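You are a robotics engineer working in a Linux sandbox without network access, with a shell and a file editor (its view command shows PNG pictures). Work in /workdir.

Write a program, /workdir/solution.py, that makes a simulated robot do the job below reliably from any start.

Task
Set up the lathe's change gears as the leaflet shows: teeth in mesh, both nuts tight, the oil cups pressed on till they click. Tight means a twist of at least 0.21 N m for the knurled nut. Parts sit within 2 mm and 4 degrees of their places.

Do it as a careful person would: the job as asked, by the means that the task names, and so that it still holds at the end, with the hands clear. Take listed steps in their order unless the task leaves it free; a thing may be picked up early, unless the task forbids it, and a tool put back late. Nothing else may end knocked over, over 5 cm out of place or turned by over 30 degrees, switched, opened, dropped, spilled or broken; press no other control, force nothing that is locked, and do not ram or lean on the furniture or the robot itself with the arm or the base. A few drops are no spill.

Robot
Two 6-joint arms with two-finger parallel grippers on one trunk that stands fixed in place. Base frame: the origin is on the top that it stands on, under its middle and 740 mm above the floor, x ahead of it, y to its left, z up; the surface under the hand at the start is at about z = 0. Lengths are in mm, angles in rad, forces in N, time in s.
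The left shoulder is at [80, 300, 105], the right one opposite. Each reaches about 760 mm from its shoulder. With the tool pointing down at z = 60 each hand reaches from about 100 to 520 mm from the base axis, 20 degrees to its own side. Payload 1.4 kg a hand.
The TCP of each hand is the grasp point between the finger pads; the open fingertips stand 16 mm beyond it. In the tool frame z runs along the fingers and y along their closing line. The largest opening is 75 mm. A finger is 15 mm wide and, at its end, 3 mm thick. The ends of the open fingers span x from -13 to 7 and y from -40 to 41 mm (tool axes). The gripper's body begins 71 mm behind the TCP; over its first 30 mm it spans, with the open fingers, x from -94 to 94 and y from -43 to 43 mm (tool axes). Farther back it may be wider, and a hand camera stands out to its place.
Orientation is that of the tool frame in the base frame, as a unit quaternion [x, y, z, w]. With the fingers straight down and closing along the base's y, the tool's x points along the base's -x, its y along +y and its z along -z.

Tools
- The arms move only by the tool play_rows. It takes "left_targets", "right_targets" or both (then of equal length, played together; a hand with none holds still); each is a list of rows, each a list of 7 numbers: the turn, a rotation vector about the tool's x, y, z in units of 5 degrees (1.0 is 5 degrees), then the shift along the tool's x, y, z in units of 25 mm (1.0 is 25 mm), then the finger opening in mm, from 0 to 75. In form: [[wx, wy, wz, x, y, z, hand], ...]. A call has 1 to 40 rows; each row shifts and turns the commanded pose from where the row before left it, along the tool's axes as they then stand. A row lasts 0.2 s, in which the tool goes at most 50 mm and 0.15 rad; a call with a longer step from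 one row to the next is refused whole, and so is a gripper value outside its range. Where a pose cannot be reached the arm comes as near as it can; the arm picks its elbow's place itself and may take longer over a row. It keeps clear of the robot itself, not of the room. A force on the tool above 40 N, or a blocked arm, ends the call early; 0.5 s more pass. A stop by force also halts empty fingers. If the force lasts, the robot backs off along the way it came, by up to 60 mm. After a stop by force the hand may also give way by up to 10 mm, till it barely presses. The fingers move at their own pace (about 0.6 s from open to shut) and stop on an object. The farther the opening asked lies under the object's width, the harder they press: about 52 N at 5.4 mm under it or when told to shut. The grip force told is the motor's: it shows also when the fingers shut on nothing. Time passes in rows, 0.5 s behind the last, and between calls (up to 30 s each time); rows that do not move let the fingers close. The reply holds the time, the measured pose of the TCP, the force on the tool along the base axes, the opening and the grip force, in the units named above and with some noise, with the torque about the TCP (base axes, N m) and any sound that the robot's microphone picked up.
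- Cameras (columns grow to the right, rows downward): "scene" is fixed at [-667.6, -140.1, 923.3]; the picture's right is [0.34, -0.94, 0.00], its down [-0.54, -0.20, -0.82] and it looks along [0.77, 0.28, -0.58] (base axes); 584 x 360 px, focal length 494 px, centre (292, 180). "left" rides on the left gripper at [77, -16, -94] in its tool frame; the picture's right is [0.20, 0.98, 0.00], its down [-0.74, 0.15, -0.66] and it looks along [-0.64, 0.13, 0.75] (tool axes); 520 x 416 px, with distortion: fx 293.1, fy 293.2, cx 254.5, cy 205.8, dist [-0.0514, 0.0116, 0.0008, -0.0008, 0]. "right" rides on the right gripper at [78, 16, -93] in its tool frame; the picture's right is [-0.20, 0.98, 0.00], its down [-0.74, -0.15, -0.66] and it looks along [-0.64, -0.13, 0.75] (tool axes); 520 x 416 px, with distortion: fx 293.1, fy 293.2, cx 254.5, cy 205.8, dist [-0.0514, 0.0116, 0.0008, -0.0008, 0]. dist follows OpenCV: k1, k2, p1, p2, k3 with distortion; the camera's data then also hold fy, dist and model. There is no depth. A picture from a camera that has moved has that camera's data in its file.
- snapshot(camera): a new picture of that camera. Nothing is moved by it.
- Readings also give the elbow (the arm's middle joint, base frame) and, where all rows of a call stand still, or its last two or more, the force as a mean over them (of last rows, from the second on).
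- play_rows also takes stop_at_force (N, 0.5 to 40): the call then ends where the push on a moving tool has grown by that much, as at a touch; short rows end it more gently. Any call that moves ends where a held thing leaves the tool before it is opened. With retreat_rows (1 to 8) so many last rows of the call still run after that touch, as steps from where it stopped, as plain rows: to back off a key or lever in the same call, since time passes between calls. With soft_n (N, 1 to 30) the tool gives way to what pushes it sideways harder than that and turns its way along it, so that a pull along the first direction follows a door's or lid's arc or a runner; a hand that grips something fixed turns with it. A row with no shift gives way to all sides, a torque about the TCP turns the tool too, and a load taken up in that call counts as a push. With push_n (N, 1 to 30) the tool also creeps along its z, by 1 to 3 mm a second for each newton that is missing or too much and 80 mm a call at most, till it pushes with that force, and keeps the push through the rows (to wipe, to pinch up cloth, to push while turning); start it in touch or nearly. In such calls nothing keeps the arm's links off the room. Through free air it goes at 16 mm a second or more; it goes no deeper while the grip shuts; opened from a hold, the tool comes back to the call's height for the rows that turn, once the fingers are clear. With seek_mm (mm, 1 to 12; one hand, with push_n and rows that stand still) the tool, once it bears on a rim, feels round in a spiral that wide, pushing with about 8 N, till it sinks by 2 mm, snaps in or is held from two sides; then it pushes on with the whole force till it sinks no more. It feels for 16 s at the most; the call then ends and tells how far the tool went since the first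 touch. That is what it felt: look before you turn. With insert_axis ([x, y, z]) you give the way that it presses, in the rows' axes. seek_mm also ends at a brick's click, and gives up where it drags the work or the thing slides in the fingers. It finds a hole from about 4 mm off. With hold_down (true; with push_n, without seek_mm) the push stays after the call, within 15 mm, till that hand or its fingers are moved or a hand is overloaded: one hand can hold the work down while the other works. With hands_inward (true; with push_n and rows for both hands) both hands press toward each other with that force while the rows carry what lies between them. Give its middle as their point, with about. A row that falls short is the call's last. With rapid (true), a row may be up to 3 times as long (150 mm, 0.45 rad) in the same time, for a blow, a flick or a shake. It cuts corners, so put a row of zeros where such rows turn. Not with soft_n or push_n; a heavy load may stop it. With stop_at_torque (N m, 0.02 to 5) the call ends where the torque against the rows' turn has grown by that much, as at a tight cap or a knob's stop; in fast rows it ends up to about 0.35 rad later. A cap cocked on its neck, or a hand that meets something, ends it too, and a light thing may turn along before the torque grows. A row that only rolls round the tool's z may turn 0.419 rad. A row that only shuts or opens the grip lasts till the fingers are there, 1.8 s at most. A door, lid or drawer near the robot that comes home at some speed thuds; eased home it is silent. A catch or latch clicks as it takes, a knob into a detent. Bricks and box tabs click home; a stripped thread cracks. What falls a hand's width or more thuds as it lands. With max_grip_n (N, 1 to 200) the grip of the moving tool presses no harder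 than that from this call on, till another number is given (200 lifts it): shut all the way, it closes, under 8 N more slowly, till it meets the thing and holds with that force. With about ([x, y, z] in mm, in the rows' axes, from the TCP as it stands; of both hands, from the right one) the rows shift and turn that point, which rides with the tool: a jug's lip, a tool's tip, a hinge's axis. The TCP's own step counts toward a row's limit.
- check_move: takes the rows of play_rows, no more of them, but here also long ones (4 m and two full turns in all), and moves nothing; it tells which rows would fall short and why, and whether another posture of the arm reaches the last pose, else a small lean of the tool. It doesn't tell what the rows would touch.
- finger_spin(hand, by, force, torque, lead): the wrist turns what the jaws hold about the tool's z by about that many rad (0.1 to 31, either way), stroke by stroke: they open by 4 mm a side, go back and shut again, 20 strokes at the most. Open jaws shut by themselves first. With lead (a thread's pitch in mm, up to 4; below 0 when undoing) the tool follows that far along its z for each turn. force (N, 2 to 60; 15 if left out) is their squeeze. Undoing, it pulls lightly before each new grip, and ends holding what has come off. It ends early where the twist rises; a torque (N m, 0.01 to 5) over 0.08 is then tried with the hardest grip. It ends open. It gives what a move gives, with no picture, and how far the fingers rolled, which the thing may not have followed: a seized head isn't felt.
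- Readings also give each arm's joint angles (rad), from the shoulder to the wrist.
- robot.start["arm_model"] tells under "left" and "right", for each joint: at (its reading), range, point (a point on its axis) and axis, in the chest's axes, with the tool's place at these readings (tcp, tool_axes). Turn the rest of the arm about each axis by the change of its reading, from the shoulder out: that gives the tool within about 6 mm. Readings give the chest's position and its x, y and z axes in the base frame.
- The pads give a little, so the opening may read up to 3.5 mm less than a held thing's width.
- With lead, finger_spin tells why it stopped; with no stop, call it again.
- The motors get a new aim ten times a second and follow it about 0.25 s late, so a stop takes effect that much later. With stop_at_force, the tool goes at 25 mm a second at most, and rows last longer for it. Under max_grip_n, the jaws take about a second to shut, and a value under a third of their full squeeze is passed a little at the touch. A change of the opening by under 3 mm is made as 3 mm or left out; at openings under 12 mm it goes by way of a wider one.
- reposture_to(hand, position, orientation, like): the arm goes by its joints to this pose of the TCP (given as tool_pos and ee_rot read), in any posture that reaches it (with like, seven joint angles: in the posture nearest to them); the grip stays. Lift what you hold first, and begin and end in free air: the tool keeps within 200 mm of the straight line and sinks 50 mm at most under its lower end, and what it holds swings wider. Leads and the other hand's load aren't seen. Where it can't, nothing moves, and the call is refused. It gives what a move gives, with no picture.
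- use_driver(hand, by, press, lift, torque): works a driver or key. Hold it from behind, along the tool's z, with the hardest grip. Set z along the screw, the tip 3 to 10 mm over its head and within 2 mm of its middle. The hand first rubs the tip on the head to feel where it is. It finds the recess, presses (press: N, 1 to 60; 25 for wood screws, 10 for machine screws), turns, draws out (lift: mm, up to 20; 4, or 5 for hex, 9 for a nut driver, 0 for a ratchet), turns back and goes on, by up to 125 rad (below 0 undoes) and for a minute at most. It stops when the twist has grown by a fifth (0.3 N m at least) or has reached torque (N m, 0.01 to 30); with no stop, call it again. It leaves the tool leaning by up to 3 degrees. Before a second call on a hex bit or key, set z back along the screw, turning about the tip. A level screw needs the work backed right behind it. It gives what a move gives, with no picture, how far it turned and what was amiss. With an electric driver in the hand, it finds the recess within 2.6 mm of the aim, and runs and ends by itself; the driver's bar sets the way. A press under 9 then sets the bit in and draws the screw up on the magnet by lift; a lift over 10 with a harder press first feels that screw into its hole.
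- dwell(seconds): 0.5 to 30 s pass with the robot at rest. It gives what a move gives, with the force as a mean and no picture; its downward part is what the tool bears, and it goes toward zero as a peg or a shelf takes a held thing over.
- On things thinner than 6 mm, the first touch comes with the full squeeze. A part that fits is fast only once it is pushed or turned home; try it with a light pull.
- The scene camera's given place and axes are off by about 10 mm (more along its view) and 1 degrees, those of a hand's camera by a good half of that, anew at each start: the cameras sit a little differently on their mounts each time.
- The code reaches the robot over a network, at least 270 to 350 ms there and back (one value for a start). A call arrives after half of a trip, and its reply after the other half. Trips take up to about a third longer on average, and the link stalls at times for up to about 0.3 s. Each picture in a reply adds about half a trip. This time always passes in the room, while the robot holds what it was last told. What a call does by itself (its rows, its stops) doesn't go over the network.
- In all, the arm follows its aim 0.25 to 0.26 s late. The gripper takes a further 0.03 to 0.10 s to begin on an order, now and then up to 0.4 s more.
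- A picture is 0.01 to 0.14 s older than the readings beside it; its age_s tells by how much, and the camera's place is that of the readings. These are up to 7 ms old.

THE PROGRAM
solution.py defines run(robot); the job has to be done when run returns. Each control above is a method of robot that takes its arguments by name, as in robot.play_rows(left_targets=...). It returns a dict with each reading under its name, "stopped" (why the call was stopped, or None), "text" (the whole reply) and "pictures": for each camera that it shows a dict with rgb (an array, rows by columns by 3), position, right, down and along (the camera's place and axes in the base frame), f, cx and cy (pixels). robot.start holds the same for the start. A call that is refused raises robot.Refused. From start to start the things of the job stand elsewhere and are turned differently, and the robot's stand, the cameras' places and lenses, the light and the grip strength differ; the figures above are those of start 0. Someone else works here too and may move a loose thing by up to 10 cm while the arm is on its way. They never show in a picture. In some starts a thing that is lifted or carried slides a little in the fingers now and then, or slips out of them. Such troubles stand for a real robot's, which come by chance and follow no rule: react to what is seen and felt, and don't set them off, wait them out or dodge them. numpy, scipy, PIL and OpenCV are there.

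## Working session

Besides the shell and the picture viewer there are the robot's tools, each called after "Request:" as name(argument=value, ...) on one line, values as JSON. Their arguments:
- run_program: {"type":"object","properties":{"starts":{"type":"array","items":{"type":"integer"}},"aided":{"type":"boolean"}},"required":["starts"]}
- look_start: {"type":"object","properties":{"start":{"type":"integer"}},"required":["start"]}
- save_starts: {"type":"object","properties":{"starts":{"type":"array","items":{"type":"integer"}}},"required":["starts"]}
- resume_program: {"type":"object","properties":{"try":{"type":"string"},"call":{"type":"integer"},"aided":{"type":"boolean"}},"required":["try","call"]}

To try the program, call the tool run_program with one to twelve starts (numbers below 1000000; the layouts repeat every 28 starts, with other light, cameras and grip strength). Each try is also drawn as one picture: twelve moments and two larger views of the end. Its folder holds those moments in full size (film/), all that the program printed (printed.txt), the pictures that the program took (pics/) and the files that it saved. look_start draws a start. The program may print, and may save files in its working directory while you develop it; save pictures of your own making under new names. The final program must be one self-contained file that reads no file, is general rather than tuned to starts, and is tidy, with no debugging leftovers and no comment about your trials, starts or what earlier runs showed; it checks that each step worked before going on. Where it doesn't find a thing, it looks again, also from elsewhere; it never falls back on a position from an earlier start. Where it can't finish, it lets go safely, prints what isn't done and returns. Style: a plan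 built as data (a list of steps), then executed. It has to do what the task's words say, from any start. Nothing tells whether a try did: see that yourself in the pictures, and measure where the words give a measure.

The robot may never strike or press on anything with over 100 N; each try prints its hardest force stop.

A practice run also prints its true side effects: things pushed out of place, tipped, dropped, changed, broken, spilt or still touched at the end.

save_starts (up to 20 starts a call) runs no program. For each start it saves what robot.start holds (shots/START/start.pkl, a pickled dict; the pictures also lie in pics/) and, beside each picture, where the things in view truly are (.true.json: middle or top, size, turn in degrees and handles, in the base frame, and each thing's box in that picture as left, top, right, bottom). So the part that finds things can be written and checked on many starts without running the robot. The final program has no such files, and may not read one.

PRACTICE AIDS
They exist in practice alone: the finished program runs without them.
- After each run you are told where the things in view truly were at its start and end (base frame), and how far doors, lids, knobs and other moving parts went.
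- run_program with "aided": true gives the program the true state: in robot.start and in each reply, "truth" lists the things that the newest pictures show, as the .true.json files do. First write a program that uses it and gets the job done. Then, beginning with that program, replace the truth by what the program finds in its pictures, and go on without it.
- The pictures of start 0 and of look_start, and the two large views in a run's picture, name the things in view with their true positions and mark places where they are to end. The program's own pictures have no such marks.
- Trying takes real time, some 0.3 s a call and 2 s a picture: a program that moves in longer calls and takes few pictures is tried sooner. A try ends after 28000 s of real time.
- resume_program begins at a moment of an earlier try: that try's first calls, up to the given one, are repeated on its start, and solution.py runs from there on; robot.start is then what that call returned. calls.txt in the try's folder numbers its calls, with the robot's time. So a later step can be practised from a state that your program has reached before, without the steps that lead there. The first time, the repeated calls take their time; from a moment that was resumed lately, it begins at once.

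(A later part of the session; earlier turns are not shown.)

```bash
cd /workdir && cat src/07_bench.py src/08_route.py
```

```text
# ---------------------------------------------------------------- the bench and what is seen on it

@dataclass
class Sighting:
    merit: float
    kind: Kind
    frame: np.ndarray


def gap_between(first, second):
    """The level distance between the middles of two things or sightings."""
    return np.linalg.norm((apply(first.frame, first.kind.middle) - apply(second.frame, second.kind.middle))[:2])


class Bench:
    """The arms and the things, kept up to date from pictures."""

    FIT_NOISE = spread_of(0.002, 0.002, 0.15, 0.25)
    SIGHT = 450.0       # how far from a hand's camera parts are sought
    TRUSTED = 0.3

    def __init__(self, robot, wanted):
        self.robot, self.belief, self.wanted = robot, Belief(), list(wanted)
        self.arms = [Arm(robot, side, self.belief) for side in ("left", "right")]
        self.main = self.plate = self.rack = self.last_known = None
        self.loose, self.fitted, self.fixtures = [], [], [(MAST, np.eye(4))]
        self.woods = {"scene": [], "left": [], "right": []}

    @property
    def helper(self):
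        return self.arms[self.main is self.arms[0]]

    def standing(self, but=None):
        """Kind and frame of the things that stay where they are."""
        plate = [] if self.plate in (None, but) else [(PLATE, self.plate.frame)]
        return plate + [(kind, self.plate.frame @ place) for kind, place in self.fitted] + self.fixtures

    def carried(self, but=None):
        return [(arm.held.kind, arm.tool @ arm.in_hand) for arm in self.arms if arm.held not in (None, but)]

    def shapes(self, but=None):
        """Kind and frame of every known thing that is not in a hand."""
        loose = [(thing.kind, thing.frame) for thing in self.loose if thing is not but and thing.trust > self.TRUSTED]
        ribs = [(RIB, upright(*thing.frame[:2, 3], 0, yaw_of(self.rack))) for thing in self.loose
                if thing.kind is WASHER and self.on_rack(thing.frame[:3, 3])]
        return self.standing(but) + loose + ribs

    def candidates(self, kind):
        things = [thing for thing in self.loose if thing.kind is kind and thing.trust > self.TRUSTED]
        return sorted(things, key=lambda thing: -thing.trust)

    def on_rack(self, point):
        return (np.abs(apply(inverse(self.rack), point)[:2]) < (165, 38)).all()

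    def level_for(self, kind, point):
        """The height of what a part lies on at this place."""
        if (np.abs(apply(inverse(self.plate.frame), point)[:2]) < (108, 52)).all():
            return PLATE.slab[1]
        return RACK_TOP if kind in (BAR, WASHER) and self.on_rack(point) else 0.0

    # ---- pictures

    def look(self, arm):
        """A picture from a hand's camera, or from the scene camera if there is no arm."""
        if arm:
            picture = arm.develop(arm.snapshot())
        else:
            data = self.robot.snapshot(camera="scene")["pictures"]["scene"]
            picture = Picture(data, camera_of(data))
        for other in self.arms:
            points = other.chain.links(other.q)[1]
            foot = points[0] * [1, 1, 0]
            picture.cover_balls(balls_along(foot, points[1], 58))
            picture.cover([foot + grid((-45, 45), (-112, 112), 4)], grow=2)
            if other is not arm:
                picture.cover_balls(np.vstack([other.balls(other.q, other.gap), balls_along(points[1], points[2], 45)]))
        woods, tint = self.woods[arm.side if arm else "scene"], picture.wood_tint()
        woods += [] if tint is None else [tint]
        picture.wood = np.median(woods, axis=0) if woods else WOOD
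        return picture

    @staticmethod
    def in_front(picture, kind, frame, shapes):
        """Those of the shapes that may hide some of a thing."""
        def off_sight(other, place):
            way = frame[:3, 3] - picture.eye
            share = np.clip((place[:3, 3] - picture.eye) @ way / (way @ way), 0, 1)
            return np.linalg.norm(place[:3, 3] - picture.eye - share * way) - other.radius - other.height
        return [shape for shape in shapes if off_sight(*shape) < kind.radius]

    def share_in_view(self, picture, kind, frame, shapes):
        middle = apply(frame, kind.middle)
        points = 0.7 * apply(frame, np.vstack(solids(kind))) + 0.3 * middle
        shown = picture.shows(points)
        for other, place in self.in_front(picture, kind, frame, shapes):
            shown &= ~hides(other, place, points, picture.eye, 0.5)
        return shown.mean()

    # ---- finding parts

    def guesses(self, picture, kind):
        """Scores and frames of what has a kind's colour and silhouette."""
        if kind is BAR:
            frame, score = vote_bar([picture], upright(*picture.eye[:2]), self.SIGHT)
            return [(score, self.rested(picture, kind, shifted(frame, UP * RACK_TOP)))]
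        return [match(picture, kind, self.rested(picture, kind, frame), kind.radius / 2 + 6)
                for frame in blots(picture, kind, self.SIGHT)]

    def rested(self, picture, kind, frame):
        """The frame slid along the line of sight until the thing lies on something."""
        middle = apply(frame, kind.middle)
        for level in (PLATE.slab[1], RACK_TOP, 0.0):
            place = picture.on_level(picture.project(middle), level + kind.middle[2])[0]
            if self.level_for(kind, place) == level:
                break
        return shifted(frame, place - middle)

    def sightings(self, picture):
        """The wanted parts that a picture shows; of two in one place, the likelier."""
        found, kept, solid = [], [], self.standing() + self.carried()
        for kind in set(self.wanted):
            for score, frame in self.guesses(picture, kind):
                if score > 0.3 and self.share_in_view(picture, kind, frame, solid) > 0.6:
                    fit = fit_thing(picture, kind, frame, spread_of(0.01, 0.05, 4, 1), (4, 3, 2, 2),
                                    self.in_front(picture, kind, frame, solid))
                    found.append(Sighting(score * fit.quality * min(fit.count / 25, 1), kind, frame))
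        for sighting in sorted(found, key=lambda each: -each.merit):
            if sighting.merit > 0.22 and all(gap_between(sighting, other) > sighting.kind.girth + other.kind.girth - 4
                                             for other in kept):
                kept.append(sighting)
        return kept

    def review(self, picture):
        """Brings the loose parts up to date with a picture; returns those that it shows."""
        unseen, seen = list(self.loose), []
        for sighting in self.sightings(picture):
            distance = np.linalg.norm(sighting.frame[:3, 3] - picture.eye)
            near = [thing for thing in unseen if thing.kind is sighting.kind
                    and gap_between(thing, sighting) < 10 + 0.04 * max(distance, thing.seen_from)]
            thing = min(near, key=lambda each: gap_between(each, sighting), default=None)
            if thing:
                unseen.remove(thing)
            else:
                thing = Thing(self.belief, sighting.kind, sighting.frame)
            if distance < max(1.2 * thing.seen_from, 220):
                thing.put(sighting.frame)
                thing.seen_from = distance
            thing.trust = min(thing.trust + sighting.merit * min(1, 350 / distance), 1.5)
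            seen.append(thing)
        for thing in unseen:
            distance = np.linalg.norm(thing.frame[:3, 3] - picture.eye)
            if any(gap_between(thing, other) < thing.kind.girth + other.kind.girth - 8 for other in seen):
                thing.trust -= 200 / distance
            elif distance < 420 and self.share_in_view(picture, thing.kind, thing.frame,
                                                       self.shapes(thing) + self.carried()) > 0.9:
                thing.trust -= (200 / distance) ** 2
        self.loose = seen + [thing for thing in unseen if thing.trust > 0]
        return seen

    # ---- measuring

    def expectation(self, arm, thing):
        """How a thing's place in the camera's view depends on the belief, and how unsure it is."""
        slopes = -arm.slopes(thing.frame[:3, 3])
        slopes[:, thing.slot] = np.eye(6)
        return slopes, slopes @ self.belief.spread @ slopes.T + self.FIT_NOISE

    def learn(self, arm, picture, thing, fit):
        sight = thing.frame[:3, 3] - picture.eye
        along = np.r_[0, 0, 0, sight * np.linalg.norm(sight) * 0.15 / (picture.focal[0] * thing.kind.radius)]
        self.belief.learn(self.expectation(arm, thing)[0], self.FIT_NOISE + np.outer(along, along), fit.information,
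                          fit.information @ nudge_between(thing.frame, fit.frame) + fit.pull)
        picture.camera = arm.tool @ arm.mount

    def fit(self, arm, picture, thing, starts, reaches):
        others = self.in_front(picture, thing.kind, starts[0], self.shapes(thing) + self.carried())
        return fit_best(picture, thing.kind, starts, self.expectation(arm, thing)[1], reaches, others)

    def measure_part(self, arm, picture, thing):
        """Learns exactly where a part is that a review has just shown; tells whether its edges agreed."""
        fit = self.fit(arm, picture, thing, [thing.frame], (8, 5, 3, 2, 2))
        if fit.quality > 0.45 and thing.kind.teeth:
            thing.put(thing.frame @ upright(0, 0, 0, yaw_of(inverse(thing.frame) @ fit.frame)))
        if fit.quality > 0.45:
            self.learn(arm, picture, thing, fit)
        return fit.quality > 0.45

    def measure_plate(self, arm, picture):
        """Learns from the plate where it is expected; tells whether it was there."""
        frame = self.plate.frame
        around = [shifted(frame, direction(way) * 7) for way in np.arange(4) * np.pi / 2]
        for starts, reaches in (([frame], (5, 3, 2, 2)), ([frame, *around], (16, 12, 8, 5, 3, 2, 2))):
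            fit = self.fit(arm, picture, self.plate, starts, reaches)
            if fit.count <= 40:
                break
            if fit.quality > 0.55:
                self.learn(arm, picture, self.plate, fit)
                return True
        return False

    def recognise_plate(self, arm, picture):
        """Seeks the plate near where it is expected, either way round; tells whether it was found."""
        rough, score = vote_plate([picture], self.plate.frame, 120)
        ways = (0, np.pi) if self.main is None else (np.pi * (abs(wrap(yaw_of(rough) - yaw_of(self.plate.frame))) > 1.6),)
        starts = [rough @ upright(0, 0, 0, way) @ pose((slide, 0, 0)) for way in ways for slide in (0, -6, 6)]
        fit = self.fit(arm, picture, self.plate, starts, (16, 12, 8, 5, 3, 2, 2))
        if score < 0.2 or fit.quality < 0.55 or fit.count < 80:
            return False
        if self.main in (None, arm):
            self.plate.put(upright(*fit.frame[:2, 3], 0, yaw_of(fit.frame)), Thing.UNSURE)
        self.learn(arm, picture, self.plate, fit)
        return True

    def measure_held(self, arm, picture):
        """Learns how a part sits in the fingers; tells whether it showed well."""
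        def shows(points):
            local = apply(inverse(tool), points)
            return picture.shows(points) | before_fingers(local, arm.mount[:3, 3], arm.gap) & picture.frames(points)
        tool, kind = arm.tool, arm.held.kind
        frame, pinch = tool @ arm.in_hand, tool @ pose((0, 0, 10))
        lever = adjoint(shifted(pinch, -frame[:3, 3]))
        spread = lever @ np.diag(np.square([0.015, 0.04, 0.015, 2, 0.4, 1.5])) @ lever.T
        fit = fit_best(picture, kind, [frame], spread, (8, 5, 3, 2, 2), shows=shows)
        if fit.quality < 0.75:
            starts = [pinch @ pose((x, 0, z), turn([0, lean, 0])) @ inverse(pinch) @ frame
                      for x in (0, -5, 5) for z in (0, -4, 4) for lean in (0, -0.2, 0.2)]
            other = fit_best(picture, kind, starts, spread, (6, 4, 3, 2, 2), shows=shows)
            fit = other if other.quality > fit.quality + 0.08 else fit
        if fit.quality > 0.45:
            arm.in_hand = inverse(tool) @ fit.frame
        return fit.quality > 0.45

    def height_on_stud(self, picture, kind, axis, lowest, highest):
        """How high a picture shows a part on a stud's axis; None if it does not show it there."""
        others, fits = self.standing() + self.carried(), []
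        for height in np.arange(lowest, highest, 2.5):
            frame = axis @ upright(0, 0, height)
            points = 0.8 * apply(frame, np.vstack(solids(kind))) + 0.2 * apply(frame, kind.middle)
            if picture.sample(kind.colour, points).sum() > 0.3 * picture.shows(points).sum():
                fits.append(fit_thing(picture, kind, frame, spread_of(0.01, 0.01, 0.3, 2), (4, 3, 2, 2), others))
        best = max(fits, key=lambda fit: fit.quality * fit.count / (fit.count + 10), default=None)
        return (inverse(axis) @ best.frame)[2, 3] if best and best.quality > 0.5 else None


# ---------------------------------------------------------------- ways through the room

class Router:
    """Finds clear ways for one arm among the things as they now stand."""

    LEVEL = 118.0       # nothing but the leaflet and the robot stands as high
    # Ways to get up there within the arm's reach: lean outward (rad) and shift outward (mm).
    EXITS = ((0, 0), (0.15, 0), (0, -50), (0.3, 0), (0, 50), (0.15, -110), (0.5, 0), (0.15, 90), (0.3, -200), (0.4, 130))

    def __init__(self, bench, arm, but=None, alone=False):
        self.arm = arm
        blocks = [block for shape in bench.shapes(but) for block in blocks_of(*shape)]
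        for other in bench.arms:
            blocks += [] if other is arm else stand_blocks(other) + ([] if alone else other.blocks())
        self.room, self.body = Room(blocks), Room(stand_blocks(arm) + TRUNK)
        self.doubt = 0 if arm.practised else 12

    def clearance(self, q, gap, loaded=True):
        """How far the arm keeps from the things, the table and the robot's own keep-out zone."""
        balls = self.arm.balls(q, gap, loaded)
        wide = placed(self.arm.chain.forward(q), hand_balls(75, np.sign(self.arm.mount[1, 3])))
        large = balls[balls[:, 3] > 5]
        return min(self.room.clearance(balls), (large[:, 2] - large[:, 3]).min() + 6, self.body.clearance(wide) + 5)

    def clear(self, stations, gap, margin):
        return all(self.clearance(q, gap) >= margin for q in stations)

    def lowest(self, q, gap):
        balls = self.arm.balls(q, gap)
        return (balls[:, 2] - balls[:, 3]).min()

    def exits(self, q, gap):
        """Up to three clear ways from q to the travelling level, the plainest first."""
        arm, tool, found = self.arm, self.arm.tool_at(q), []
        rise = self.LEVEL + self.doubt - self.lowest(q, gap)
        if rise < 3:
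            return [[q]]
        margin = min(5, self.clearance(q, gap) - 1)
        outward, knee = direction(arm.bearing(tool[:3, 3])), shifted(tool, UP * min(rise / 2, 15))
        for lean, shift in self.EXITS:
            top = nudged(tool, np.r_[np.cross(outward, UP) * lean, outward * shift + UP * (rise + 30 * lean)])
            if arm.within_reach(top) is not None:
                with contextlib.suppress(Failure):
                    way = [q] + (arm.line(knee, tool) if arm.within_reach(knee) is not None else [])
                    way += arm.line(top, arm.tool_at(way[-1]))
                    if self.clear(way[1:], gap, margin):
                        found.append(way)
            if len(found) == 3:
                break
        return found

    def crossing(self, stations, gap):
        """Whether the joints may sweep from station to station at the travelling level."""
        margin = min(10 + self.doubt, self.clearance(stations[0], gap) - 1, self.clearance(stations[-1], gap) - 1)
        for start, end in zip(stations, stations[1:]):
            count = int(np.abs((end - start) * [500, 400, 300, 200, 200, 120]).max() / 20) + 1
            for q in np.linspace(start, end, count + 1)[1:]:
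                if self.clearance(q, gap) < margin or self.lowest(q, gap) < self.LEVEL - 10:
                    return False
        return True

    def detours(self, start, end):
        """Stations between two others: none, or with the hand drawn in and up."""
        yield []
        for radius, z, tilt in ((210, 200, 0.35), (155, 190, 0.2), (150, 175, 0.05)):
            for shares in ((0.5,), (0, 1)):
                bearings = [self.arm.chain.signs[0] * (start[0] + (end[0] - start[0]) * share) for share in shares]
                stations = [self.arm.within_reach(lookout(self.arm, bearing, radius, z, tilt)) for bearing in bearings]
                yield stations if all(q is not None for q in stations) else []

    def route(self, goal, gap):
        """Stations from where the arm is to the goal; None if there is no clear way."""
        arm, end = self.arm, self.arm.tool_at(goal)
        if np.linalg.norm((end - arm.tool)[:2, 3]) < 50 and np.abs(goal - arm.q).max() < 0.7:
            with contextlib.suppress(Failure):
                way = arm.line(end)
                if self.clear(way, gap, min(5, self.clearance(arm.q, gap) - 1, self.clearance(goal, gap) - 1)):
                    return way
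        ways = list(itertools.product(self.exits(arm.q, gap), self.exits(goal, gap)))
        for choices in zip(*(self.detours(out[-1], back[-1]) for out, back in ways)):
            for (out, back), vias in zip(ways, choices):
                if self.crossing([out[-1], *vias, back[-1]], gap):
                    return out[1:] + vias + back[::-1]
        return None

    def travel(self, tools, margin=4.0):
        """Goes to the first of these poses that has a clear way to it; tells whether one had."""
        gap = max(self.arm.gap, self.arm.opening)
        for tool in tools:
            goal = self.arm.within_reach(tool)
            if goal is not None and self.clearance(goal, gap) >= margin + self.doubt:
                way = self.route(goal, gap)
                if way:
                    self.arm.go(way)
                    return True
        return False


def stand_blocks(arm):
    foot = arm.chain.base * [1, 1, 0]
    return [(pose(foot + UP * 75), (0, 0, 75, 63)), (pose(foot + UP * 4), (38, 105, 4, 0))]


TRUNK = [(pose(UP * 75), (0, 0, 75, 42))]


def views(arm, point, distance, turns=(0, 0.4, -0.4, 0.8, -0.8, 1.3, -1.3), tilts=(0.22, 0.05, 0.45, 0.7, 0.95, -0.25)):
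    """Poses from which the hand's camera sees a point in front of its fingers."""
    for turned, tilt in sorted(itertools.product(turns, tilts),
                               key=lambda pair: turns.index(pair[0]) + tilts.index(pair[1])):
        axes = hand_axes(arm.bearing(point) + turned, tilt)
        yield pose(point - axes[:, 2] * distance, axes)


def lookout(arm, bearing, radius, z, tilt):
    return pose(arm.chain.base * [1, 1, 0] + direction(bearing) * radius + UP * z, hand_axes(bearing, tilt))
```

```bash
cd /workdir && cat src/09_survey.py src/10_fetch.py
```

```text
# ---------------------------------------------------------------- getting to know the bench

def inward(arm):
    """The sense of turning that takes an arm toward the other."""
    return -np.sign(arm.chain.base[1])


def rest(bench, arm, bearing=None):
    """Draws the hand up and in over its own base."""
    bearing = arm.rest_bearing if bearing is None else bearing
    poses = [lookout(arm, bearing, radius, arm.rest_height, tilt) for radius in (150, 200) for tilt in (0.1, 0.4, 0.8)]
    arm.resting = Router(bench, arm).travel(poses, margin=-10)


def find_plate(bench):
    """Finds the plate from afar, and makes the arm that is nearer to it the main one. Returns its pictures."""
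    for turned in (0, 0.6, 1.2, 1.8):
        for arm in bench.arms:
            arm.opening = 0.0
            rest(bench, arm, arm.rest_bearing + inward(arm) * turned)
        frame, score = vote_plate([bench.look(arm) for arm in [None, *bench.arms]], pose((300, 0, 0)), 450)
        if score > 0.4:
            bench.plate = Thing(bench.belief, PLATE, frame, Thing.UNSURE)
            arm = min(bench.arms, key=lambda each: each.distance(frame[:3, 3]))
            pictures = practise(bench, arm)
            if arm.practised:
                bench.main = arm
                return pictures
            bench.plate = None
    raise Failure("the gear plate was not found")


def practise(bench, arm):
    """Looks at the plate from several sides to learn the arm's errors; returns the pictures that showed it."""
    arm.opening, pictures, cameras = 0.0, [], []
    for turned, distance in ((0, 165), (0.7, 145), (-0.7, 145), (0, 130), (0.35, 200), (-0.35, 240), (0, 300), (0.5, 300)):
        poses = views(arm, apply(bench.plate.frame, PLATE.middle), distance, turns=(turned, turned / 2))
        if len(pictures) < 4 and Router(bench, arm).travel(poses):
            picture = bench.look(arm)
            if pictures and bench.measure_plate(arm, picture) or bench.recognise_plate(arm, picture):
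                pictures.append(picture)
                cameras.append(inverse(bench.plate.frame) @ picture.camera)
    for picture, camera in zip(pictures, cameras):
        picture.camera = bench.plate.frame @ camera
    arm.practised = len(pictures) >= 2
    return pictures


def find_rack_and_leaflet(bench, pictures):
    """Places the rack by the bar that lies on it, and the leaflet that stands behind it."""
    middle = bench.plate.frame[:3, 3]
    bar, score = vote_bar(pictures, upright(*middle[:2]), 300)
    if score < 0.4:
        return False
    if apply(inverse(bar), middle)[1] > 0:
        bar = bar @ upright(0, 0, 0, np.pi)
    leaflet = vote_leaflet(pictures, bar @ pose((0, 100, 0)))[0]
    bench.rack = bar @ pose((52, 0, 0))
    bench.fixtures += [(LEAFLET, leaflet @ LEAFLET_LEAN), (RACK, bench.rack)]
    return True


def take_turn(bench, arm):
    """Gets the other arm out of the way and this one ready; tells whether it is."""
    for other in bench.arms:
        if other is not arm and not other.resting:
            rest(bench, other)
    if not arm.practised:
        practise(bench, arm)
    return arm.practised


def look_round(bench, arm):
    """Takes a picture and learns from all that it shows; returns it, and the loose parts in it."""
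    picture = bench.look(arm)
    bench.measure_plate(arm, picture)
    return picture, bench.review(picture)


def sweep(arm, radius, tilt, bearings):
    """For each bearing, poses that look outward over the table."""
    for bearing in bearings:
        yield arm, [lookout(arm, bearing * inward(arm), radius + farther, z, tilt + lean)
                    for z in (155, 180) for farther in (0, 40, -60, -110) for lean in (0, 0.15, 0.3)]


def near_sweep(arm):
    return sweep(arm, 130, 0.02, (-0.7, -0.1, 0.5, 1.1, 1.7, 2.2))


def survey(bench):
    """Finds the plate, the rack and the leaflet, and the parts that lie near."""
    for arm in bench.arms:
        if not any(arm.find_mount(data) for data in itertools.chain([bench.robot.start["pictures"][arm.side]],
                                                                    (arm.snapshot() for _ in range(2)))):
            print(f"The {arm.side} fingers do not show well in their camera.")
    pictures = find_plate(bench)
    for arm, poses in near_sweep(bench.main):
        if Router(bench, arm).travel(poses):
            pictures.append(bench.look(arm))
            bench.measure_plate(arm, pictures[-1])
    if not find_rack_and_leaflet(bench, pictures):
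        raise Failure("the tie bar was not found on its rack")
    for picture in pictures:
        bench.review(picture)


def search(bench, kind):
    """Looks from one place after another until a part of this kind is known."""
    main, helper = bench.main, bench.helper
    hints = [(main, views(main, bench.last_known, 150, turns=(turned, turned / 2))) for turned in (0, 0.9, -0.9)]
    far = (1.9, 1.4, 0.9, 0.4, -0.1, -0.6)
    for arm, poses in itertools.chain(hints * (bench.last_known is not None), sweep(main, 300, 0.25, far), near_sweep(main),
                                      near_sweep(helper), sweep(helper, 300, 0.25, far[:4])):
        if bench.candidates(kind):
            break
        if take_turn(bench, arm):
            arm.opening = 0.0
            if Router(bench, arm).travel(poses):
                look_round(bench, arm)
    bench.last_known = None
    if not bench.candidates(kind):
        raise Failure(f"no {kind.name} was found")


# ---------------------------------------------------------------- picking up and setting down

TURNS = (0, 0.3, -0.3, 0.6, -0.6, 0.9, -0.9, 1.2, -1.2, 1.5, -1.5, 1.8, -1.8)
TILTS = (0.22, 0.35, 0.1, 0.47, -0.05, -0.2, 0.6, -0.35, 0.7, 0.8, -0.5, 0.87, 0.94, 1.0)


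@dataclass
class Grasp:
    """One way to take hold of a part: the heading and tilt of the fingers, and how far they open beyond it."""
    arm: Arm
    kind: Kind
    heading: float
    tilt: float
    spare: float = 24.0

    @property
    def opening(self):
        return self.kind.grip[0] + self.spare

    def tool(self, frame, above=0.0):
        """The hand's pose round a part that stands at this frame."""
        heading = self.heading
        if self.kind.slab:
            heading += wrap(yaw_of(frame) - heading, np.pi)
        axes = hand_axes(heading, self.tilt)
        position = frame[:3, 3] - axes @ [4.5 * self.tilt, 0, 12] * [1, 1, 0]
        return pose(position + UP * (self.kind.grip[1] + 16 * np.cos(self.tilt) + 7 * abs(np.sin(self.tilt)) + above), axes)

    def hover(self, frame):
        return self.tool(frame, self.kind.height - self.kind.grip[1] + 6) @ pose((0, 0, -20))

    def clearance(self, router, frame):
        """The least room that the hand has on its way down and while it shuts."""
        low, high = (self.arm.within_reach(tool, 0.05) for tool in (self.tool(frame), self.hover(frame)))
        if low is None or high is None:
            return -np.inf
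        return min(router.clearance(q, gap) for q, gap in
                   ((low, self.opening), (low, self.kind.grip[0]), ((low + high) / 2, self.opening), (high, self.opening)))


def grasps(bench, arm, thing, suits):
    """An arm's clear ways to take a part, each with its cost: roomy ones first, and those that suit."""
    kind, frame, ranked = thing.kind, thing.frame, []
    router, bearing = Router(bench, arm, but=thing, alone=True), arm.bearing(frame[:3, 3])
    headings = yaw_of(frame) + np.array([0, np.pi]) if kind.slab else bearing + np.array(TURNS)
    for tilt in TILTS:
        rooms = [(grasp, grasp.clearance(router, frame)) for grasp in
                 (Grasp(arm, kind, heading, tilt, spare) for heading in headings for spare in (24, 14))]
        costs = [(3 * abs(tilt - TILTS[0]) + 0.5 * abs(wrap(grasp.heading - bearing)) + (24 - grasp.spare) / 12
                  + 0.6 * max(8 - room, 0), grasp) for grasp, room in rooms if room > 1]
        if costs:
            unsuited = arm is bench.main and not suits(inverse(costs[0][1].tool(frame)) @ frame)
            ranked += [(cost + 4 * unsuited, grasp) for cost, grasp in sorted(costs, key=lambda pair: pair[0])[:4]]
        if ranked and min(cost for cost, _ in ranked) < 0.5:
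            break
    return sorted(ranked, key=lambda pair: pair[0])


def choices(bench, kind, suits):
    """Parts of a kind, each with a grasp: the main arm's good ones, then those that take more trouble."""
    costly = []
    for thing in bench.candidates(kind):
        ranked = grasps(bench, bench.main, thing, suits)
        good = [(thing, grasp) for cost, grasp in ranked[:6] if cost < 6]
        yield from good
        costly += [(cost, thing, grasp) for cost, grasp in ranked[len(good):]]
    for thing in bench.candidates(kind):
        costly += [(cost + 5, thing, grasp) for cost, grasp in grasps(bench, bench.helper, thing, suits)]
    yield from (choice[1:] for choice in sorted(costly, key=lambda choice: choice[0])[:30])


def approach(bench, kind, suits):
    """Takes a hand to just above a part and measures it from there; returns the part and the grasp."""
    for _ in range(8):
        search(bench, kind)
        for thing, grasp in choices(bench, kind, suits):
            arm, expected = grasp.arm, thing.frame
            if take_turn(bench, arm):
                arm.opening = grasp.opening
                if Router(bench, arm).travel([grasp.hover(expected)], margin=0):
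                    break
        else:
            raise Failure(f"there is no clear way to the {kind.name}")
        picture, seen = look_round(bench, arm)
        if thing not in seen or not bench.measure_part(arm, picture, thing):
            thing.trust, bench.last_known = min(thing.trust, bench.TRUSTED), expected[:3, 3]
        elif (np.linalg.norm((thing.frame - expected)[:3, 3]) < 12
              and grasp.clearance(Router(bench, arm, but=thing), thing.frame) > 1):
            return thing, grasp
    raise Failure(f"no {kind.name} could be seen well from close by")


def lift(arm, height):
    """Raises the hand by a height, or as far as it reaches."""
    for share in (1, 0.6, 0.3):
        top = shifted(arm.tool, UP * height * share)
        if arm.within_reach(top) is not None:
            return arm.go(arm.line(top), pace=15)


def take_hold(arm, thing, grasp):
    """Goes down round a part and shuts the fingers on it."""
    tool = grasp.tool(thing.frame)
    arm.go(arm.line(shifted(tool, UP * (thing.kind.height - thing.kind.grip[1] + 4))), pace=15)
    arm.go(arm.line(shifted(tool, UP * 3)), pace=8)
    arm.settle(tool, 1.2)
    if arm.tool[2, 3] - tool[2, 3] > 3.5:
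        raise Failure(f"the fingers did not get down round the {thing.kind.name}")
    arm.grip(0, max_grip_n=200)
    if not arm.holds(thing.kind):
        raise Failure(f"the fingers missed the {thing.kind.name}")
    arm.held, arm.in_hand = thing, inverse(arm.tool) @ thing.frame
    arm.in_hand[1, 3] -= apply(arm.in_hand, UP * (thing.kind.grip[1] + 5))[1]
    if thing.kind.slab:
        arm.in_hand = inverse(tool) @ thing.frame @ pose((0, 0, tool[2, 3] - arm.tool[2, 3]))


def let_go(arm, kind, spare=14):
    """Opens the fingers and draws them up off whatever lies between them."""
    arm.held = None
    arm.command, arm.push = arm.q + arm.give(arm.q, 0), 0.0
    arm.grip(max(kind.grip[0], arm.gap * (arm.opening == 0)) + spare)
    lift(arm, kind.height - kind.grip[1] + 25)


def check_hold(arm):
    if not arm.holds(arm.held.kind):
        raise Failure(f"the {arm.held.kind.name} slipped out of the fingers")


def turned_to(arm, frame, heading):
    """The hand's pose that puts the held part at a frame, turned about its axis so that the hand has this heading."""
    return frame @ upright(0, 0, 0, heading - heading_of(frame @ inverse(arm.in_hand))) @ inverse(arm.in_hand)


def free_places(bench, kind):
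    """Bare places before the leaflet, those that lie best for the main arm first."""
    middle, main = bench.plate.frame[:3, 3] * [1, 1, 0], bench.main
    room, steps = Room([block for shape in bench.shapes() for block in blocks_of(*shape)]), np.arange(-400, 401, 25)
    places = [place for place in grid(steps, steps, 0) + middle
              if place[0] > 20 and apply(inverse(bench.rack), place)[1] < 30 and np.linalg.norm(place - middle) < 400
              and 200 < main.distance(place) < 490 and room.clearance(np.r_[place + UP * 10, kind.radius][None]) > 35]
    return sorted(places, key=lambda place: abs(main.distance(place) - 320) + 0.3 * np.linalg.norm(place - middle))


def set_down(bench, arm):
    """Stands the held part on a free place of the table."""
    thing, router = arm.held, Router(bench, arm)
    for place, turned in itertools.product(free_places(bench, thing.kind), TURNS):
        heading, frame = arm.bearing(place) + turned, pose(place)
        low = arm.within_reach(turned_to(arm, frame, heading), 0.05)
        again = Grasp(bench.main, thing.kind, bench.main.bearing(place), TILTS[0])
        if (low is not None and router.clearance(low, thing.kind.grip[0] + 14, loaded=False) > 2
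                and again.clearance(Router(bench, bench.main, alone=True), frame) > 6
                and router.travel([turned_to(arm, shifted(frame, UP * 20), heading)], margin=0)):
            break
    else:
        raise Failure(f"there is no place to set the {thing.kind.name} down")
    check_hold(arm)
    bench.measure_held(arm, look_round(bench, arm)[0])
    arm.settle(turned_to(arm, shifted(frame, UP * 6), heading), 2.0)
    arm.go(arm.line(turned_to(arm, shifted(frame, -UP * 2), heading)), pace=3, push=1.5)
    stood = arm.tool @ arm.in_hand
    thing.put(upright(*stood[:2, 3], 0, yaw_of(stood)))
    bench.loose.append(thing)
    let_go(arm, thing.kind)


def fetch(bench, kind, suits):
    """Takes a part into the main hand, in a grip that suits; by way of the table if no such grip reaches it."""
    for _ in range(4):
        thing, grasp = approach(bench, kind, suits)
        arm, bench.last_known = grasp.arm, thing.frame[:3, 3]
        take_hold(arm, thing, grasp)
        bench.loose.remove(thing)
        lift(arm, 25)
        check_hold(arm)
        if arm is bench.main and suits(arm.in_hand):
            return
        set_down(bench, arm)
    raise Failure(f"the {kind.name} could not be taken in a suitable grip")
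```

```bash
cd /workdir && cat src/11_fitting.py src/12_plan.py dev/common.py dev/t2.py exp/t_plan.py
```

```text
# ---------------------------------------------------------------- putting a part on its stud

class Fitting:
    """One step of the plan: a part's way from the table to its seat. Heights are those of its underside."""

    HOVER = 117.0
    BUSHING_TOP = 69.5
    THREAD_TOP, PITCH = 91.0, 1.5
    SINK = 0.2          # mm by which the readings sink for each newton of push
    # What is tried, in turn, where a part sticks: the radius of a stirring circle (mm) and the push (N).
    REMEDIES = ((1.2, 2), (2.2, 3), (3.2, 3), (1.0, 7), (4.2, 3), (1.0, 12), (0.5, 18))

    def __init__(self, bench, step):
        self.bench, self.arm, self.step, self.kind, self.seat = bench, bench.main, step, step.kind, step.seat
        self.entry = self.BUSHING_TOP if self.kind.rounds[-1][4] > 8 else TIPS["A" if self.kind is BAR else step.stud]
        self.yaw, self.aside = 0.0, np.zeros(2)
        self.found_at, self.visited, self.fast = None, False, False

    # ---- poses

    @property
    def axis(self):
        return self.bench.plate.frame @ upright(STUDS[self.step.stud], 0)

    @property
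    def place(self):
        """The part in the hand, from the foot of the stud."""
        return inverse(self.axis) @ self.arm.tool @ self.arm.in_hand

    @property
    def height(self):
        return self.place[2, 3] + self.SINK * self.arm.push

    def tool_for(self, height, turned=0.0, aside=(0, 0)):
        return self.axis @ upright(*(self.aside + aside), height, self.yaw + turned) @ inverse(self.arm.in_hand)

    def yaws(self, in_hand):
        """The part's turns on the stud at which the hand has room from above it down to its seat."""
        arm, router = self.arm, Router(self.bench, self.arm, alone=True)
        ahead = arm.bearing(self.axis[:3, 3]) - heading_of(self.axis @ inverse(in_hand))
        for yaw in sorted((0, np.pi), key=lambda each: abs(wrap(each - ahead))) if self.kind.slab else ahead + np.array(TURNS):
            stations = [arm.within_reach(self.axis @ upright(0, 0, height, yaw) @ inverse(in_hand), 0.06)
                        for height in (self.HOVER, (self.HOVER + self.seat) / 2, self.seat)]
            if all(q is not None and router.clearance(q, self.kind.grip[0] + 14, loaded=False) > 0.5 for q in stations):
                yield yaw

    def suits(self, in_hand):
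        """Whether the part can be fitted as it sits in the hand."""
        tilt = np.arctan2(-in_hand[0, 2], -in_hand[2, 2])
        return -0.1 < tilt < 0.53 and any(True for _ in self.yaws(in_hand))

    def arc(self, sense, height, gap, roll):
        """The hand's way round the stud as far as it can go, in steps of roll (rad)."""
        router, stations = Router(self.bench, self.arm), []
        while len(stations) * roll < 4.2:
            q = self.arm.within_reach(self.tool_for(height, sense * roll * (len(stations) + 1)), 0.1)
            if q is None or router.clearance(q, gap, loaded=False) < 0:
                break
            stations.append(q)
        return stations

    # ---- getting the part onto the stud

    def line_up(self):
        """Carries the part over the stud and measures both there."""
        bench, arm, self.aside, self.fast = self.bench, self.arm, np.zeros(2), False
        take_turn(bench, arm)
        for self.yaw in itertools.islice(self.yaws(arm.in_hand), 5):
            if not Router(bench, arm).travel([self.tool_for(self.HOVER)], margin=0):
                continue
            self.visited = True
            check_hold(arm)
            picture = bench.look(arm)
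            if not bench.measure_held(arm, picture):
                continue
            if bench.measure_plate(arm, picture) or bench.recognise_plate(arm, picture):
                if np.linalg.norm(self.place[:2, 3]) < 15 and arm.within_reach(self.tool_for(self.seat)) is not None:
                    break
        else:
            raise Failure(f"the {self.kind.name} could not be lined up with the stud")
        if self.entry < 80:
            arm.settle(self.tool_for(self.HOVER - 4), 1.5)
            arm.go(arm.line(self.tool_for(self.entry + 8)), pace=10)
        arm.settle(self.tool_for(self.entry + 4), 0.8)

    def descend(self, height, push):
        self.arm.go([self.arm.reach(self.tool_for(height))], pace=5, push=push, free=False)
        check_hold(self.arm)

    def stir(self, radius, push):
        """Circles the part round the stud's axis, and rocks it about that axis, while pressing it down."""
        height, rock = self.height - 1, 2.0 / self.kind.teeth if self.kind.teeth else radius / 100
        tools = [self.tool_for(height, rock * np.sin(2 * angle), radius * direction(angle)[:2])
                 for angle in np.arange(1, 13) * np.pi / 6]
        self.arm.go([self.arm.reach(tool) for tool in [*tools, self.tool_for(height)]], pace=15, push=push, free=False)
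        check_hold(self.arm)

    def lower(self, goal):
        """Slides the part down to a height, stirring it and pressing harder where it sticks."""
        push, remedies = 0.0, list(self.REMEDIES)
        while self.height > goal + 2:
            before = self.height
            self.descend(max(before - (8 if before > self.entry - 4 else 14), goal - 3), push)
            if self.height < before - 3:
                remedies = list(self.REMEDIES)
            elif self.height > goal + 2:
                if not remedies:
                    raise Failure(f"the {self.kind.name} sticks {self.height - goal:.0f} mm above its seat")
                radius, push = remedies.pop(0)
                self.stir(radius, push)

    # ---- the ways of bringing a part home

    def slide_on(self):
        self.lower(self.seat)
        self.descend(self.height - 3, push=6)
        self.fast = True

    def drop_on_dogs(self):
        """Turns the gear until the pockets under it fall over the dogs of the gear below."""
        self.lower(self.seat + 4)
        self.descend(self.seat - 1, push=2)
        riding, roll = self.height, 0.08
        for sense in (-1, 1):
            stations = self.arc(sense, self.seat - 1, self.kind.grip[0] + 14, roll)
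            while stations and self.height > max(riding - 2.6, self.seat + 1):
                self.arm.go(stations[:10], pace=15, push=2, free=False)
                check_hold(self.arm)
                self.yaw, stations = self.yaw + sense * roll * len(stations[:10]), stations[10:]
        self.descend(self.height - 3, push=6)
        self.fast = True

    def screw_on(self):
        """Runs the nut down its thread stroke by stroke, and tightens it."""
        arm, roll, gap = self.arm, 0.13, self.kind.grip[0] + 15
        self.lower(self.THREAD_TOP)
        height = min(self.height, self.THREAD_TOP)
        for _ in range(30):
            stations = self.arc(-1, height - 1, gap, roll)
            try:
                arm.go(stations[:1], pace=20, push=2, free=False, max_grip_n=25)
                arm.go(stations[1:], pace=20, push=2, free=False, stop_at_torque=0.3)
            except Stopped as stop:
                if "torque" not in str(stop):
                    raise
                self.yaw = yaw_of(self.place)
                if self.tighten():
                    return
            check_hold(arm)
            height = max(height - self.PITCH * roll * len(stations) / (2 * np.pi), self.seat)
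            self.yaw = yaw_of(self.place)
            arm.command, arm.push = arm.q.copy(), 0.0
            arm.grip(gap)
            stations = self.arc(1, height + 0.5, gap, roll)
            arm.go(stations, pace=20)
            self.yaw += roll * len(stations)
            arm.grip(0)
        raise Failure("the nut does not come tight")

    def tighten(self):
        """Turns the nut on slowly until the pads would slip; tells whether it withstood enough."""
        stations = self.arc(-1, self.height, self.kind.grip[0], 0.04)[:5]
        self.arm.play([q + self.arm.give(q, 1) for q in stations])
        self.fast = len(stations) == 5 and self.arm.reply[self.arm.side + "_torque"][2] > 0.3
        return self.fast

    def snap_on(self):
        """Presses the cup harder and harder until it clicks."""
        self.arm.heard = ""
        self.lower(self.seat + 1)
        for push in range(6, 28, 3):
            if not self.arm.heard:
                self.descend(self.height - 1, push)
        self.fast = self.fast or bool(self.arm.heard)

    # ---- checking, and trying again

    def inspect(self):
        """Looks how high the part is on the stud, from a second side if it does not seem to be home."""
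        bench, arm, top = self.bench, self.arm, self.axis @ pose(UP * (self.seat + self.kind.height))
        for turned in (0, 0.7, -0.7):
            poses = views(arm, top[:3, 3], max(140 - top[2, 3], 55), turns=(turned, turned / 2))
            if not turned or Router(bench, arm).travel(poses):
                picture = bench.look(arm)
                bench.measure_plate(arm, picture)
                earlier, self.found_at = self.found_at, bench.height_on_stud(picture, self.kind, self.axis, self.seat - 2.5, self.entry + 3)
                if self.found_at is not None and (self.home or earlier is not None and abs(earlier - self.found_at) < 1.5):
                    break
                self.found_at = earlier if self.found_at is None else self.found_at

    @property
    def home(self):
        return self.found_at is not None and abs(self.found_at - self.seat) < 1.8

    def take_again(self):
        """Takes hold of the part where it sits on the stud."""
        thing = Thing(self.bench.belief, self.kind, self.axis @ upright(0, 0, self.found_at))
        grasp = self.grasp_on_stud(thing)
        take_hold(self.arm, thing, grasp)
        self.yaw, self.aside, self.visited = yaw_of(self.place), np.zeros(2), True

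    def grasp_on_stud(self, thing):
        arm, router = self.arm, Router(self.bench, self.arm)
        for tilt, turned in itertools.product(TILTS[:4], (0, np.pi) if self.kind.slab else TURNS):
            grasp = Grasp(arm, self.kind, turned + (yaw_of(self.axis) if self.kind.slab else arm.bearing(self.axis[:3, 3])), tilt, 16)
            arm.opening = grasp.opening
            if grasp.clearance(router, thing.frame) > 0 and router.travel([grasp.hover(thing.frame)], margin=0):
                return grasp
        raise Failure(f"there is no clear way to the {self.kind.name} on its stud")

    def withdraw(self):
        """Leaves the part if it is on the stud, and brings the hands up; looks at the stud if they were there."""
        self.found_at = None
        for arm in self.bench.arms:
            if arm.held and not arm.holds(self.kind):
                arm.held, self.bench.last_known = None, arm.tool[:3, 3] * [1, 1, 0]
            threaded = arm is self.arm and np.linalg.norm(self.place[:2, 3]) < 8 and self.height < self.entry - 3
            if arm.held and not threaded:
                lift(arm, 15)
            elif arm.tool[2, 3] < 150 or arm.held:
                let_go(arm, self.kind)
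        if self.visited and not self.arm.held:
            self.visited = False
            lift(self.arm, max(140 - self.arm.tool[2, 3], 1))
            self.inspect()

    def carry_out(self):
        bench, arm = self.bench, self.arm
        for attempt in range(8):
            try:
                for each in bench.arms:
                    if each.held and (each is not arm or attempt % 2 == 0 or not self.suits(arm.in_hand)):
                        set_down(bench, each)
                if self.found_at is not None:
                    self.take_again()
                else:
                    if not arm.held:
                        fetch(bench, self.kind, self.suits)
                    self.line_up()
                self.step.way(self)
            except Failure as trouble:
                print(f"Trouble: {trouble}.")
            with contextlib.suppress(Failure):
                self.withdraw()
            if self.home and (self.fast or self.step.way is Fitting.slide_on):
                bench.fitted.append((self.kind, upright(STUDS[self.step.stud], 0, self.seat)))
                bench.wanted.remove(self.kind)
                bench.last_known = None
                return
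        raise Failure(f"the {self.kind.name} could not be fitted on stud {self.step.stud}")


# ---------------------------------------------------------------- the plan

@dataclass(frozen=True)
class Step:
    kind: Kind
    stud: str
    seat: float         # the height of the part's underside when it is home
    way: object = Fitting.slide_on


PLAN = [
    Step(BUSHING, "A", 18.5), Step(BUSHING, "B", 18.5), Step(BUSHING, "C", 18.5),
    Step(STEEL, "A", 21.7), Step(IRON, "B", 21.7), Step(SPACER, "C", 21.7),
    Step(SPACER, "A", 45.4), Step(BRASS, "B", 45.4, Fitting.drop_on_dogs), Step(FIBER, "C", 45.4),
    Step(BAR, "B", 70.0), Step(WASHER, "A", 78.0), Step(WASHER, "C", 78.0),
    Step(NUT, "A", 82.0, Fitting.screw_on), Step(NUT, "C", 82.0, Fitting.screw_on),
    Step(CUP, "A", 97.2, Fitting.snap_on), Step(CUP, "B", 83.0, Fitting.snap_on), Step(CUP, "C", 97.2, Fitting.snap_on),
]


def clear_hands(bench):
    """Sets down whatever is still held and draws both arms back."""
    for arm in bench.arms:
        with contextlib.suppress(Failure):
            if arm.held:
                set_down(bench, arm)
        with contextlib.suppress(Failure):
            rest(bench, arm)


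def run(robot):
    bench, to_do = Bench(robot, [step.kind for step in PLAN]), list(PLAN)
    try:
        survey(bench)
        while to_do:
            Fitting(bench, to_do[0]).carry_out()
            to_do.pop(0)
    except Failure as trouble:
        print(f"Giving up: {trouble}.")
    clear_hands(bench)
    print("Not done: " + ", ".join(f"{step.kind.name} on {step.stud}" for step in to_do) if to_do else "All done.")
import pickle,time
np.set_printoptions(suppress=True,precision=1,linewidth=200)
NAMES={'gear plate':PLATE,'flanged bushing':BUSHING,'small steel gear':STEEL,'large iron gear':IRON,'small brass gear':BRASS,'large fiber gear':FIBER,'spacer':SPACER,'tie bar':BAR,'thick washer':WASHER,'knurled nut':NUT,'oil cup':CUP}
def overlay(pic,items,sc=2,teeth=True,crop=None,text=''):
    im=cv2.resize(pic.rgb[:,:,::-1],None,fx=sc,fy=sc,interpolation=cv2.INTER_CUBIC)
    for kind,fr in items:
        P,D=outline(kind,apply(inverse(fr),pic.eye),teeth);P=apply(fr,P);ok=pic.shows(P)&~hides(kind,fr,P,pic.eye,-.1)
        for k2,f2 in items:
            if f2 is not fr: ok&=~hides(k2,f2,P,pic.eye,.3)
        for u in pic.project(P[ok]): cv2.circle(im,tuple(np.round((u+.5)*sc-.5).astype(int).tolist()),1,(0,255,0),-1)
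    if crop is not None:
        u=np.clip(np.round(pic.project(crop[0])[0]*sc).astype(int),crop[1],np.array(im.shape[1::-1])-crop[1]);im=im[u[1]-crop[1]:u[1]+crop[1],u[0]-crop[1]:u[0]+crop[1]]
    im=np.ascontiguousarray(im[::-1,::-1]);cv2.putText(im,text,(4,16),0,.5,(0,255,255),1);return im
def sheet(ims,path,cols):
    ims=list(ims)+[ims[0]*0]*(-len(ims)%cols);cv2.imwrite(path,np.vstack([np.hstack(ims[k:k+cols]) for k in range(0,len(ims),cols)]))
CAP=200
class Spy:
    def __init__(s,robot,n=0): s.r=robot;s.n=n;s.last=n+CAP;s.start=robot.start;s.Refused=robot.Refused;s.log=[]
    def __getattr__(s,name):
        def f(**k):
            if s.n>=s.last: raise SystemExit('call cap')
            s.n+=1;r=getattr(s.r,name)(**k)
            s.log.append((name,k,{a:({c:{x:y for x,y in p.items() if x!='rgb'} for c,p in b.items()} if a=='pictures' else b) for a,b in r.items()}));return r
        return f
def dump(o):
    def conv(x,seen):
        if id(x) in seen: return seen[id(x)]
        if isinstance(x,Spy): return ('@robot',)
        if isinstance(x,Kind): return ('@kind',x.name)
        if type(x).__name__ in globals() and hasattr(x,'__dict__') and not isinstance(x,(Picture,Rotation)):
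            d={'@class':type(x).__name__};seen[id(x)]=d;d.update({k:conv(v,seen) for k,v in x.__dict__.items()});return d
        if isinstance(x,Picture): return None
        if isinstance(x,list): return [conv(v,seen) for v in x]
        if isinstance(x,tuple): return tuple(conv(v,seen) for v in x)
        if isinstance(x,dict): return {k:conv(v,seen) for k,v in x.items() if k not in('pictures','arm_model')}
        return x
    return conv(o,{})
def undump(o,robot):
    KN={v.name:v for v in globals().values() if isinstance(v,Kind)}
    def conv(x,seen):
        if id(x) in seen: return seen[id(x)]
        if isinstance(x,tuple) and len(x) and isinstance(x[0],str) and x[0]=='@robot': return robot
        if isinstance(x,tuple) and len(x) and isinstance(x[0],str) and x[0]=='@kind': return KN[x[1]]
        if isinstance(x,dict) and '@class' in x:
            y=object.__new__(globals()[x['@class']]);seen[id(x)]=y;y.__dict__.update({k:conv(v,seen) for k,v in x.items() if k!='@class'});return y
        if isinstance(x,list): return [conv(v,seen) for v in x]
        if isinstance(x,tuple): return tuple(conv(v,seen) for v in x)
        if isinstance(x,dict): return {k:conv(v,seen) for k,v in x.items()}
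        return x
    return conv(o,{})
def checkpoint(b,tag):
    pickle.dump(dump(b),open(f'ck_{b.robot.n}.pkl','wb'));print('== checkpoint',tag,b.robot.n)
def restore(robot,run,n):
    return undump(pickle.load(open(f'/workdir/runs/{run}/ck_{n}.pkl','rb')),Spy(robot,n))
def run(robot):
    globals()['CAP']=120
    spy=Spy(robot);b=Bench(spy);LOG=[]
    print([a.find_mount(robot.start['pictures'][a.side]) for a in b.arms])
    look=b.look
    def logged(arm):
        p=look(arm);LOG.append(dict(p=p,side=arm and arm.side,q=arm and arm.q.copy(),gap=arm and arm.gap,truth=spy.log[-1][2].get('truth'),data=spy.log[-1][2]['pictures']));return p
    b.look=logged
    fp=b.fit_plate
    def f(*a):
        r=fp(*a);return r
    b.fit_plate=f
    try:
        arm=find_plate(b);print('\nmain',arm.side,b.plate.frame[:3,3],np.degrees(yaw_of(b.plate.frame)),arm.reply['time'])
        for rad,z,tilt,bs in ((130,150,.02,(-.7,-.1,.5,1.1,1.7,2.2)),(290,170,.25,(1.5,.9,.3,-.3))):
            for bb in bs:
                if rad>200 and bb in(.9,.3): rad2=230
                else: rad2=rad
                ok=Router(b,arm).travel([lookout(arm,bb*inward(arm),rad2,z,tilt)])
                if ok: p=b.look(arm);b.measure_plate(arm,p)
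                else: print(bb,'no way')
    finally:
        for e in LOG:
            p=e.pop('p');e.update(rgb=p.rgb,camera=p.camera,clear=np.packbits(p.clear),wood=p.wood)
        b.look=b.fit_plate=None;pickle.dump((LOG,dump(b),{k:v for k,v in robot.start.items() if k!='pictures'}),open('survey.pkl','wb'))
import sys;sys.path.insert(0,'/workdir')
import lib
from lib import *
exec(open('/workdir/dev/common.py').read())
ALL=pickle.load(open('/workdir/allt.pkl','rb'))
def tframe(t): return upright(*t['centre'][:2],15 if t['name'] in('tie bar','thick washer') else 0,np.radians(t['yaw']))
class R: pass
ROWS=[0]
def go(s,st,pace=30,**k):
    s.resting=False
    if len(st): ROWS[0]+=len(s.steps(st,pace));s.q=np.array(st[-1]);s.command=s.q.copy()
    if s.opening or not s.held and s.gap>45: s.gap=s.opening
def grip(s,o,**k): s.opening=o;s.gap=o or CUR[0].grip[0]
Arm.go=go;Arm.grip=grip
Bench.look=lambda s,a:None;Bench.measure_plate=Bench.measure_held=Bench.measure_part=Bench.recognise_plate=lambda *a:True
Bench.review=lambda s,p:list(s.loose);Bench.height_on_stud=lambda s,p,k,ax,lo,hi:lo+2.5
CUR=[None];LOGS=[]
th=lib.take_hold
def take(arm,thing,g):
    if arm is not B.main or g.tilt!=.22 or g.spare!=24: LOGS.append(f"{thing.kind.name[:4]}:{'H' if arm is not B.main else ''}t{g.tilt}{'s' if g.spare!=24 else ''}r{arm.distance(thing.frame[:3,3]):.0f}")
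    th(arm,thing,g)
lib.take_hold=take
sd=lib.set_down
def setd(b,a):
    try: sd(b,a);LOGS.append('SET')
    except Failure:
        P=free_places(b,a.held.kind);print('places',len(P),b.plate.frame[:3,3],sorted([(round(a.distance(p)),round(b.main.distance(p))) for p in P])[:4]);raise SystemExit
lib.set_down=setd
def way(f):
    f.arm.go([f.arm.reach(f.tool_for(f.seat))],5);f.fast=True
    if f.kind in(NUT,BRASS): LOGS.append(f"arc{(len(f.arc(1,f.seat,46,.13))+len(f.arc(-1,f.seat,46,.13)))*.13:.1f}")
ro=Router.route
def route(s,goal,gap):
    w=ro(s,goal,gap)
    if w is None and len(LOGS)<14:
        a=s.arm;t=a.tool;g=a.tool_at(goal);LOGS.append(f"[NOROUTE {CUR[0] and CUR[0].name[:4]} {a.side[0]} ex{len(s.exits(a.q,gap))},{len(s.exits(goal,gap))} cl{s.clearance(a.q,gap):.0f},{s.clearance(goal,gap):.0f} {t[:3,3].round()} h{wrap(heading_of(t)-a.bearing(t[:3,3])):.1f} {g[:3,3].round()}]")
    elif w is None: raise SystemExit(print(LOGS))
    return w
Router.route=route
for n in [int(a) for a in sys.argv[1:]] or range(28):
    r=R();r.start=pickle.load(open(f'/workdir/shots/{n}/start.pkl','rb'));T=list(ALL[n].values());t0=time.time();ROWS[0]=0;LOGS.clear()
    B=b=Bench(r,[s.kind for s in PLAN])
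    for t in T:
        if t['name'] in NAMES:
            x=Thing(b.belief,NAMES[t['name']],tframe(t));x.trust=1
            if x.kind is PLATE: b.plate=x
            else: b.loose.append(x)
    bar=[t for t in b.loose if t.kind is BAR][0].frame@pose((0,0,-15))
    if apply(inverse(bar),b.plate.frame[:3,3])[1]>0: bar=bar@upright(0,0,0,np.pi)
    b.rack=bar@pose((52,0,0));b.fixtures+=[(LEAFLET,bar@pose((30,95,0))@LEAFLET_LEAN),(RACK,b.rack)]
    b.main=min(b.arms,key=lambda a:a.distance(b.plate.frame[:3,3]))
    for a in b.arms: a.opening=a.gap=0;rest(b,a);a.practised=True
    for s in PLAN:
        CUR[0]=s.kind
        if not b.candidates(s.kind): b.fitted.append((s.kind,upright(STUDS[s.stud],0,s.seat)));continue
        try: Fitting(b,Step(s.kind,s.stud,s.seat,way)).carry_out()
        except Failure as e: print('FAIL',e);break
    print(n,f'{time.time()-t0:.0f}s rows {ROWS[0]} r{b.main.distance(b.plate.frame[:3,3]):.0f}',' '.join(LOGS),flush=True)
```

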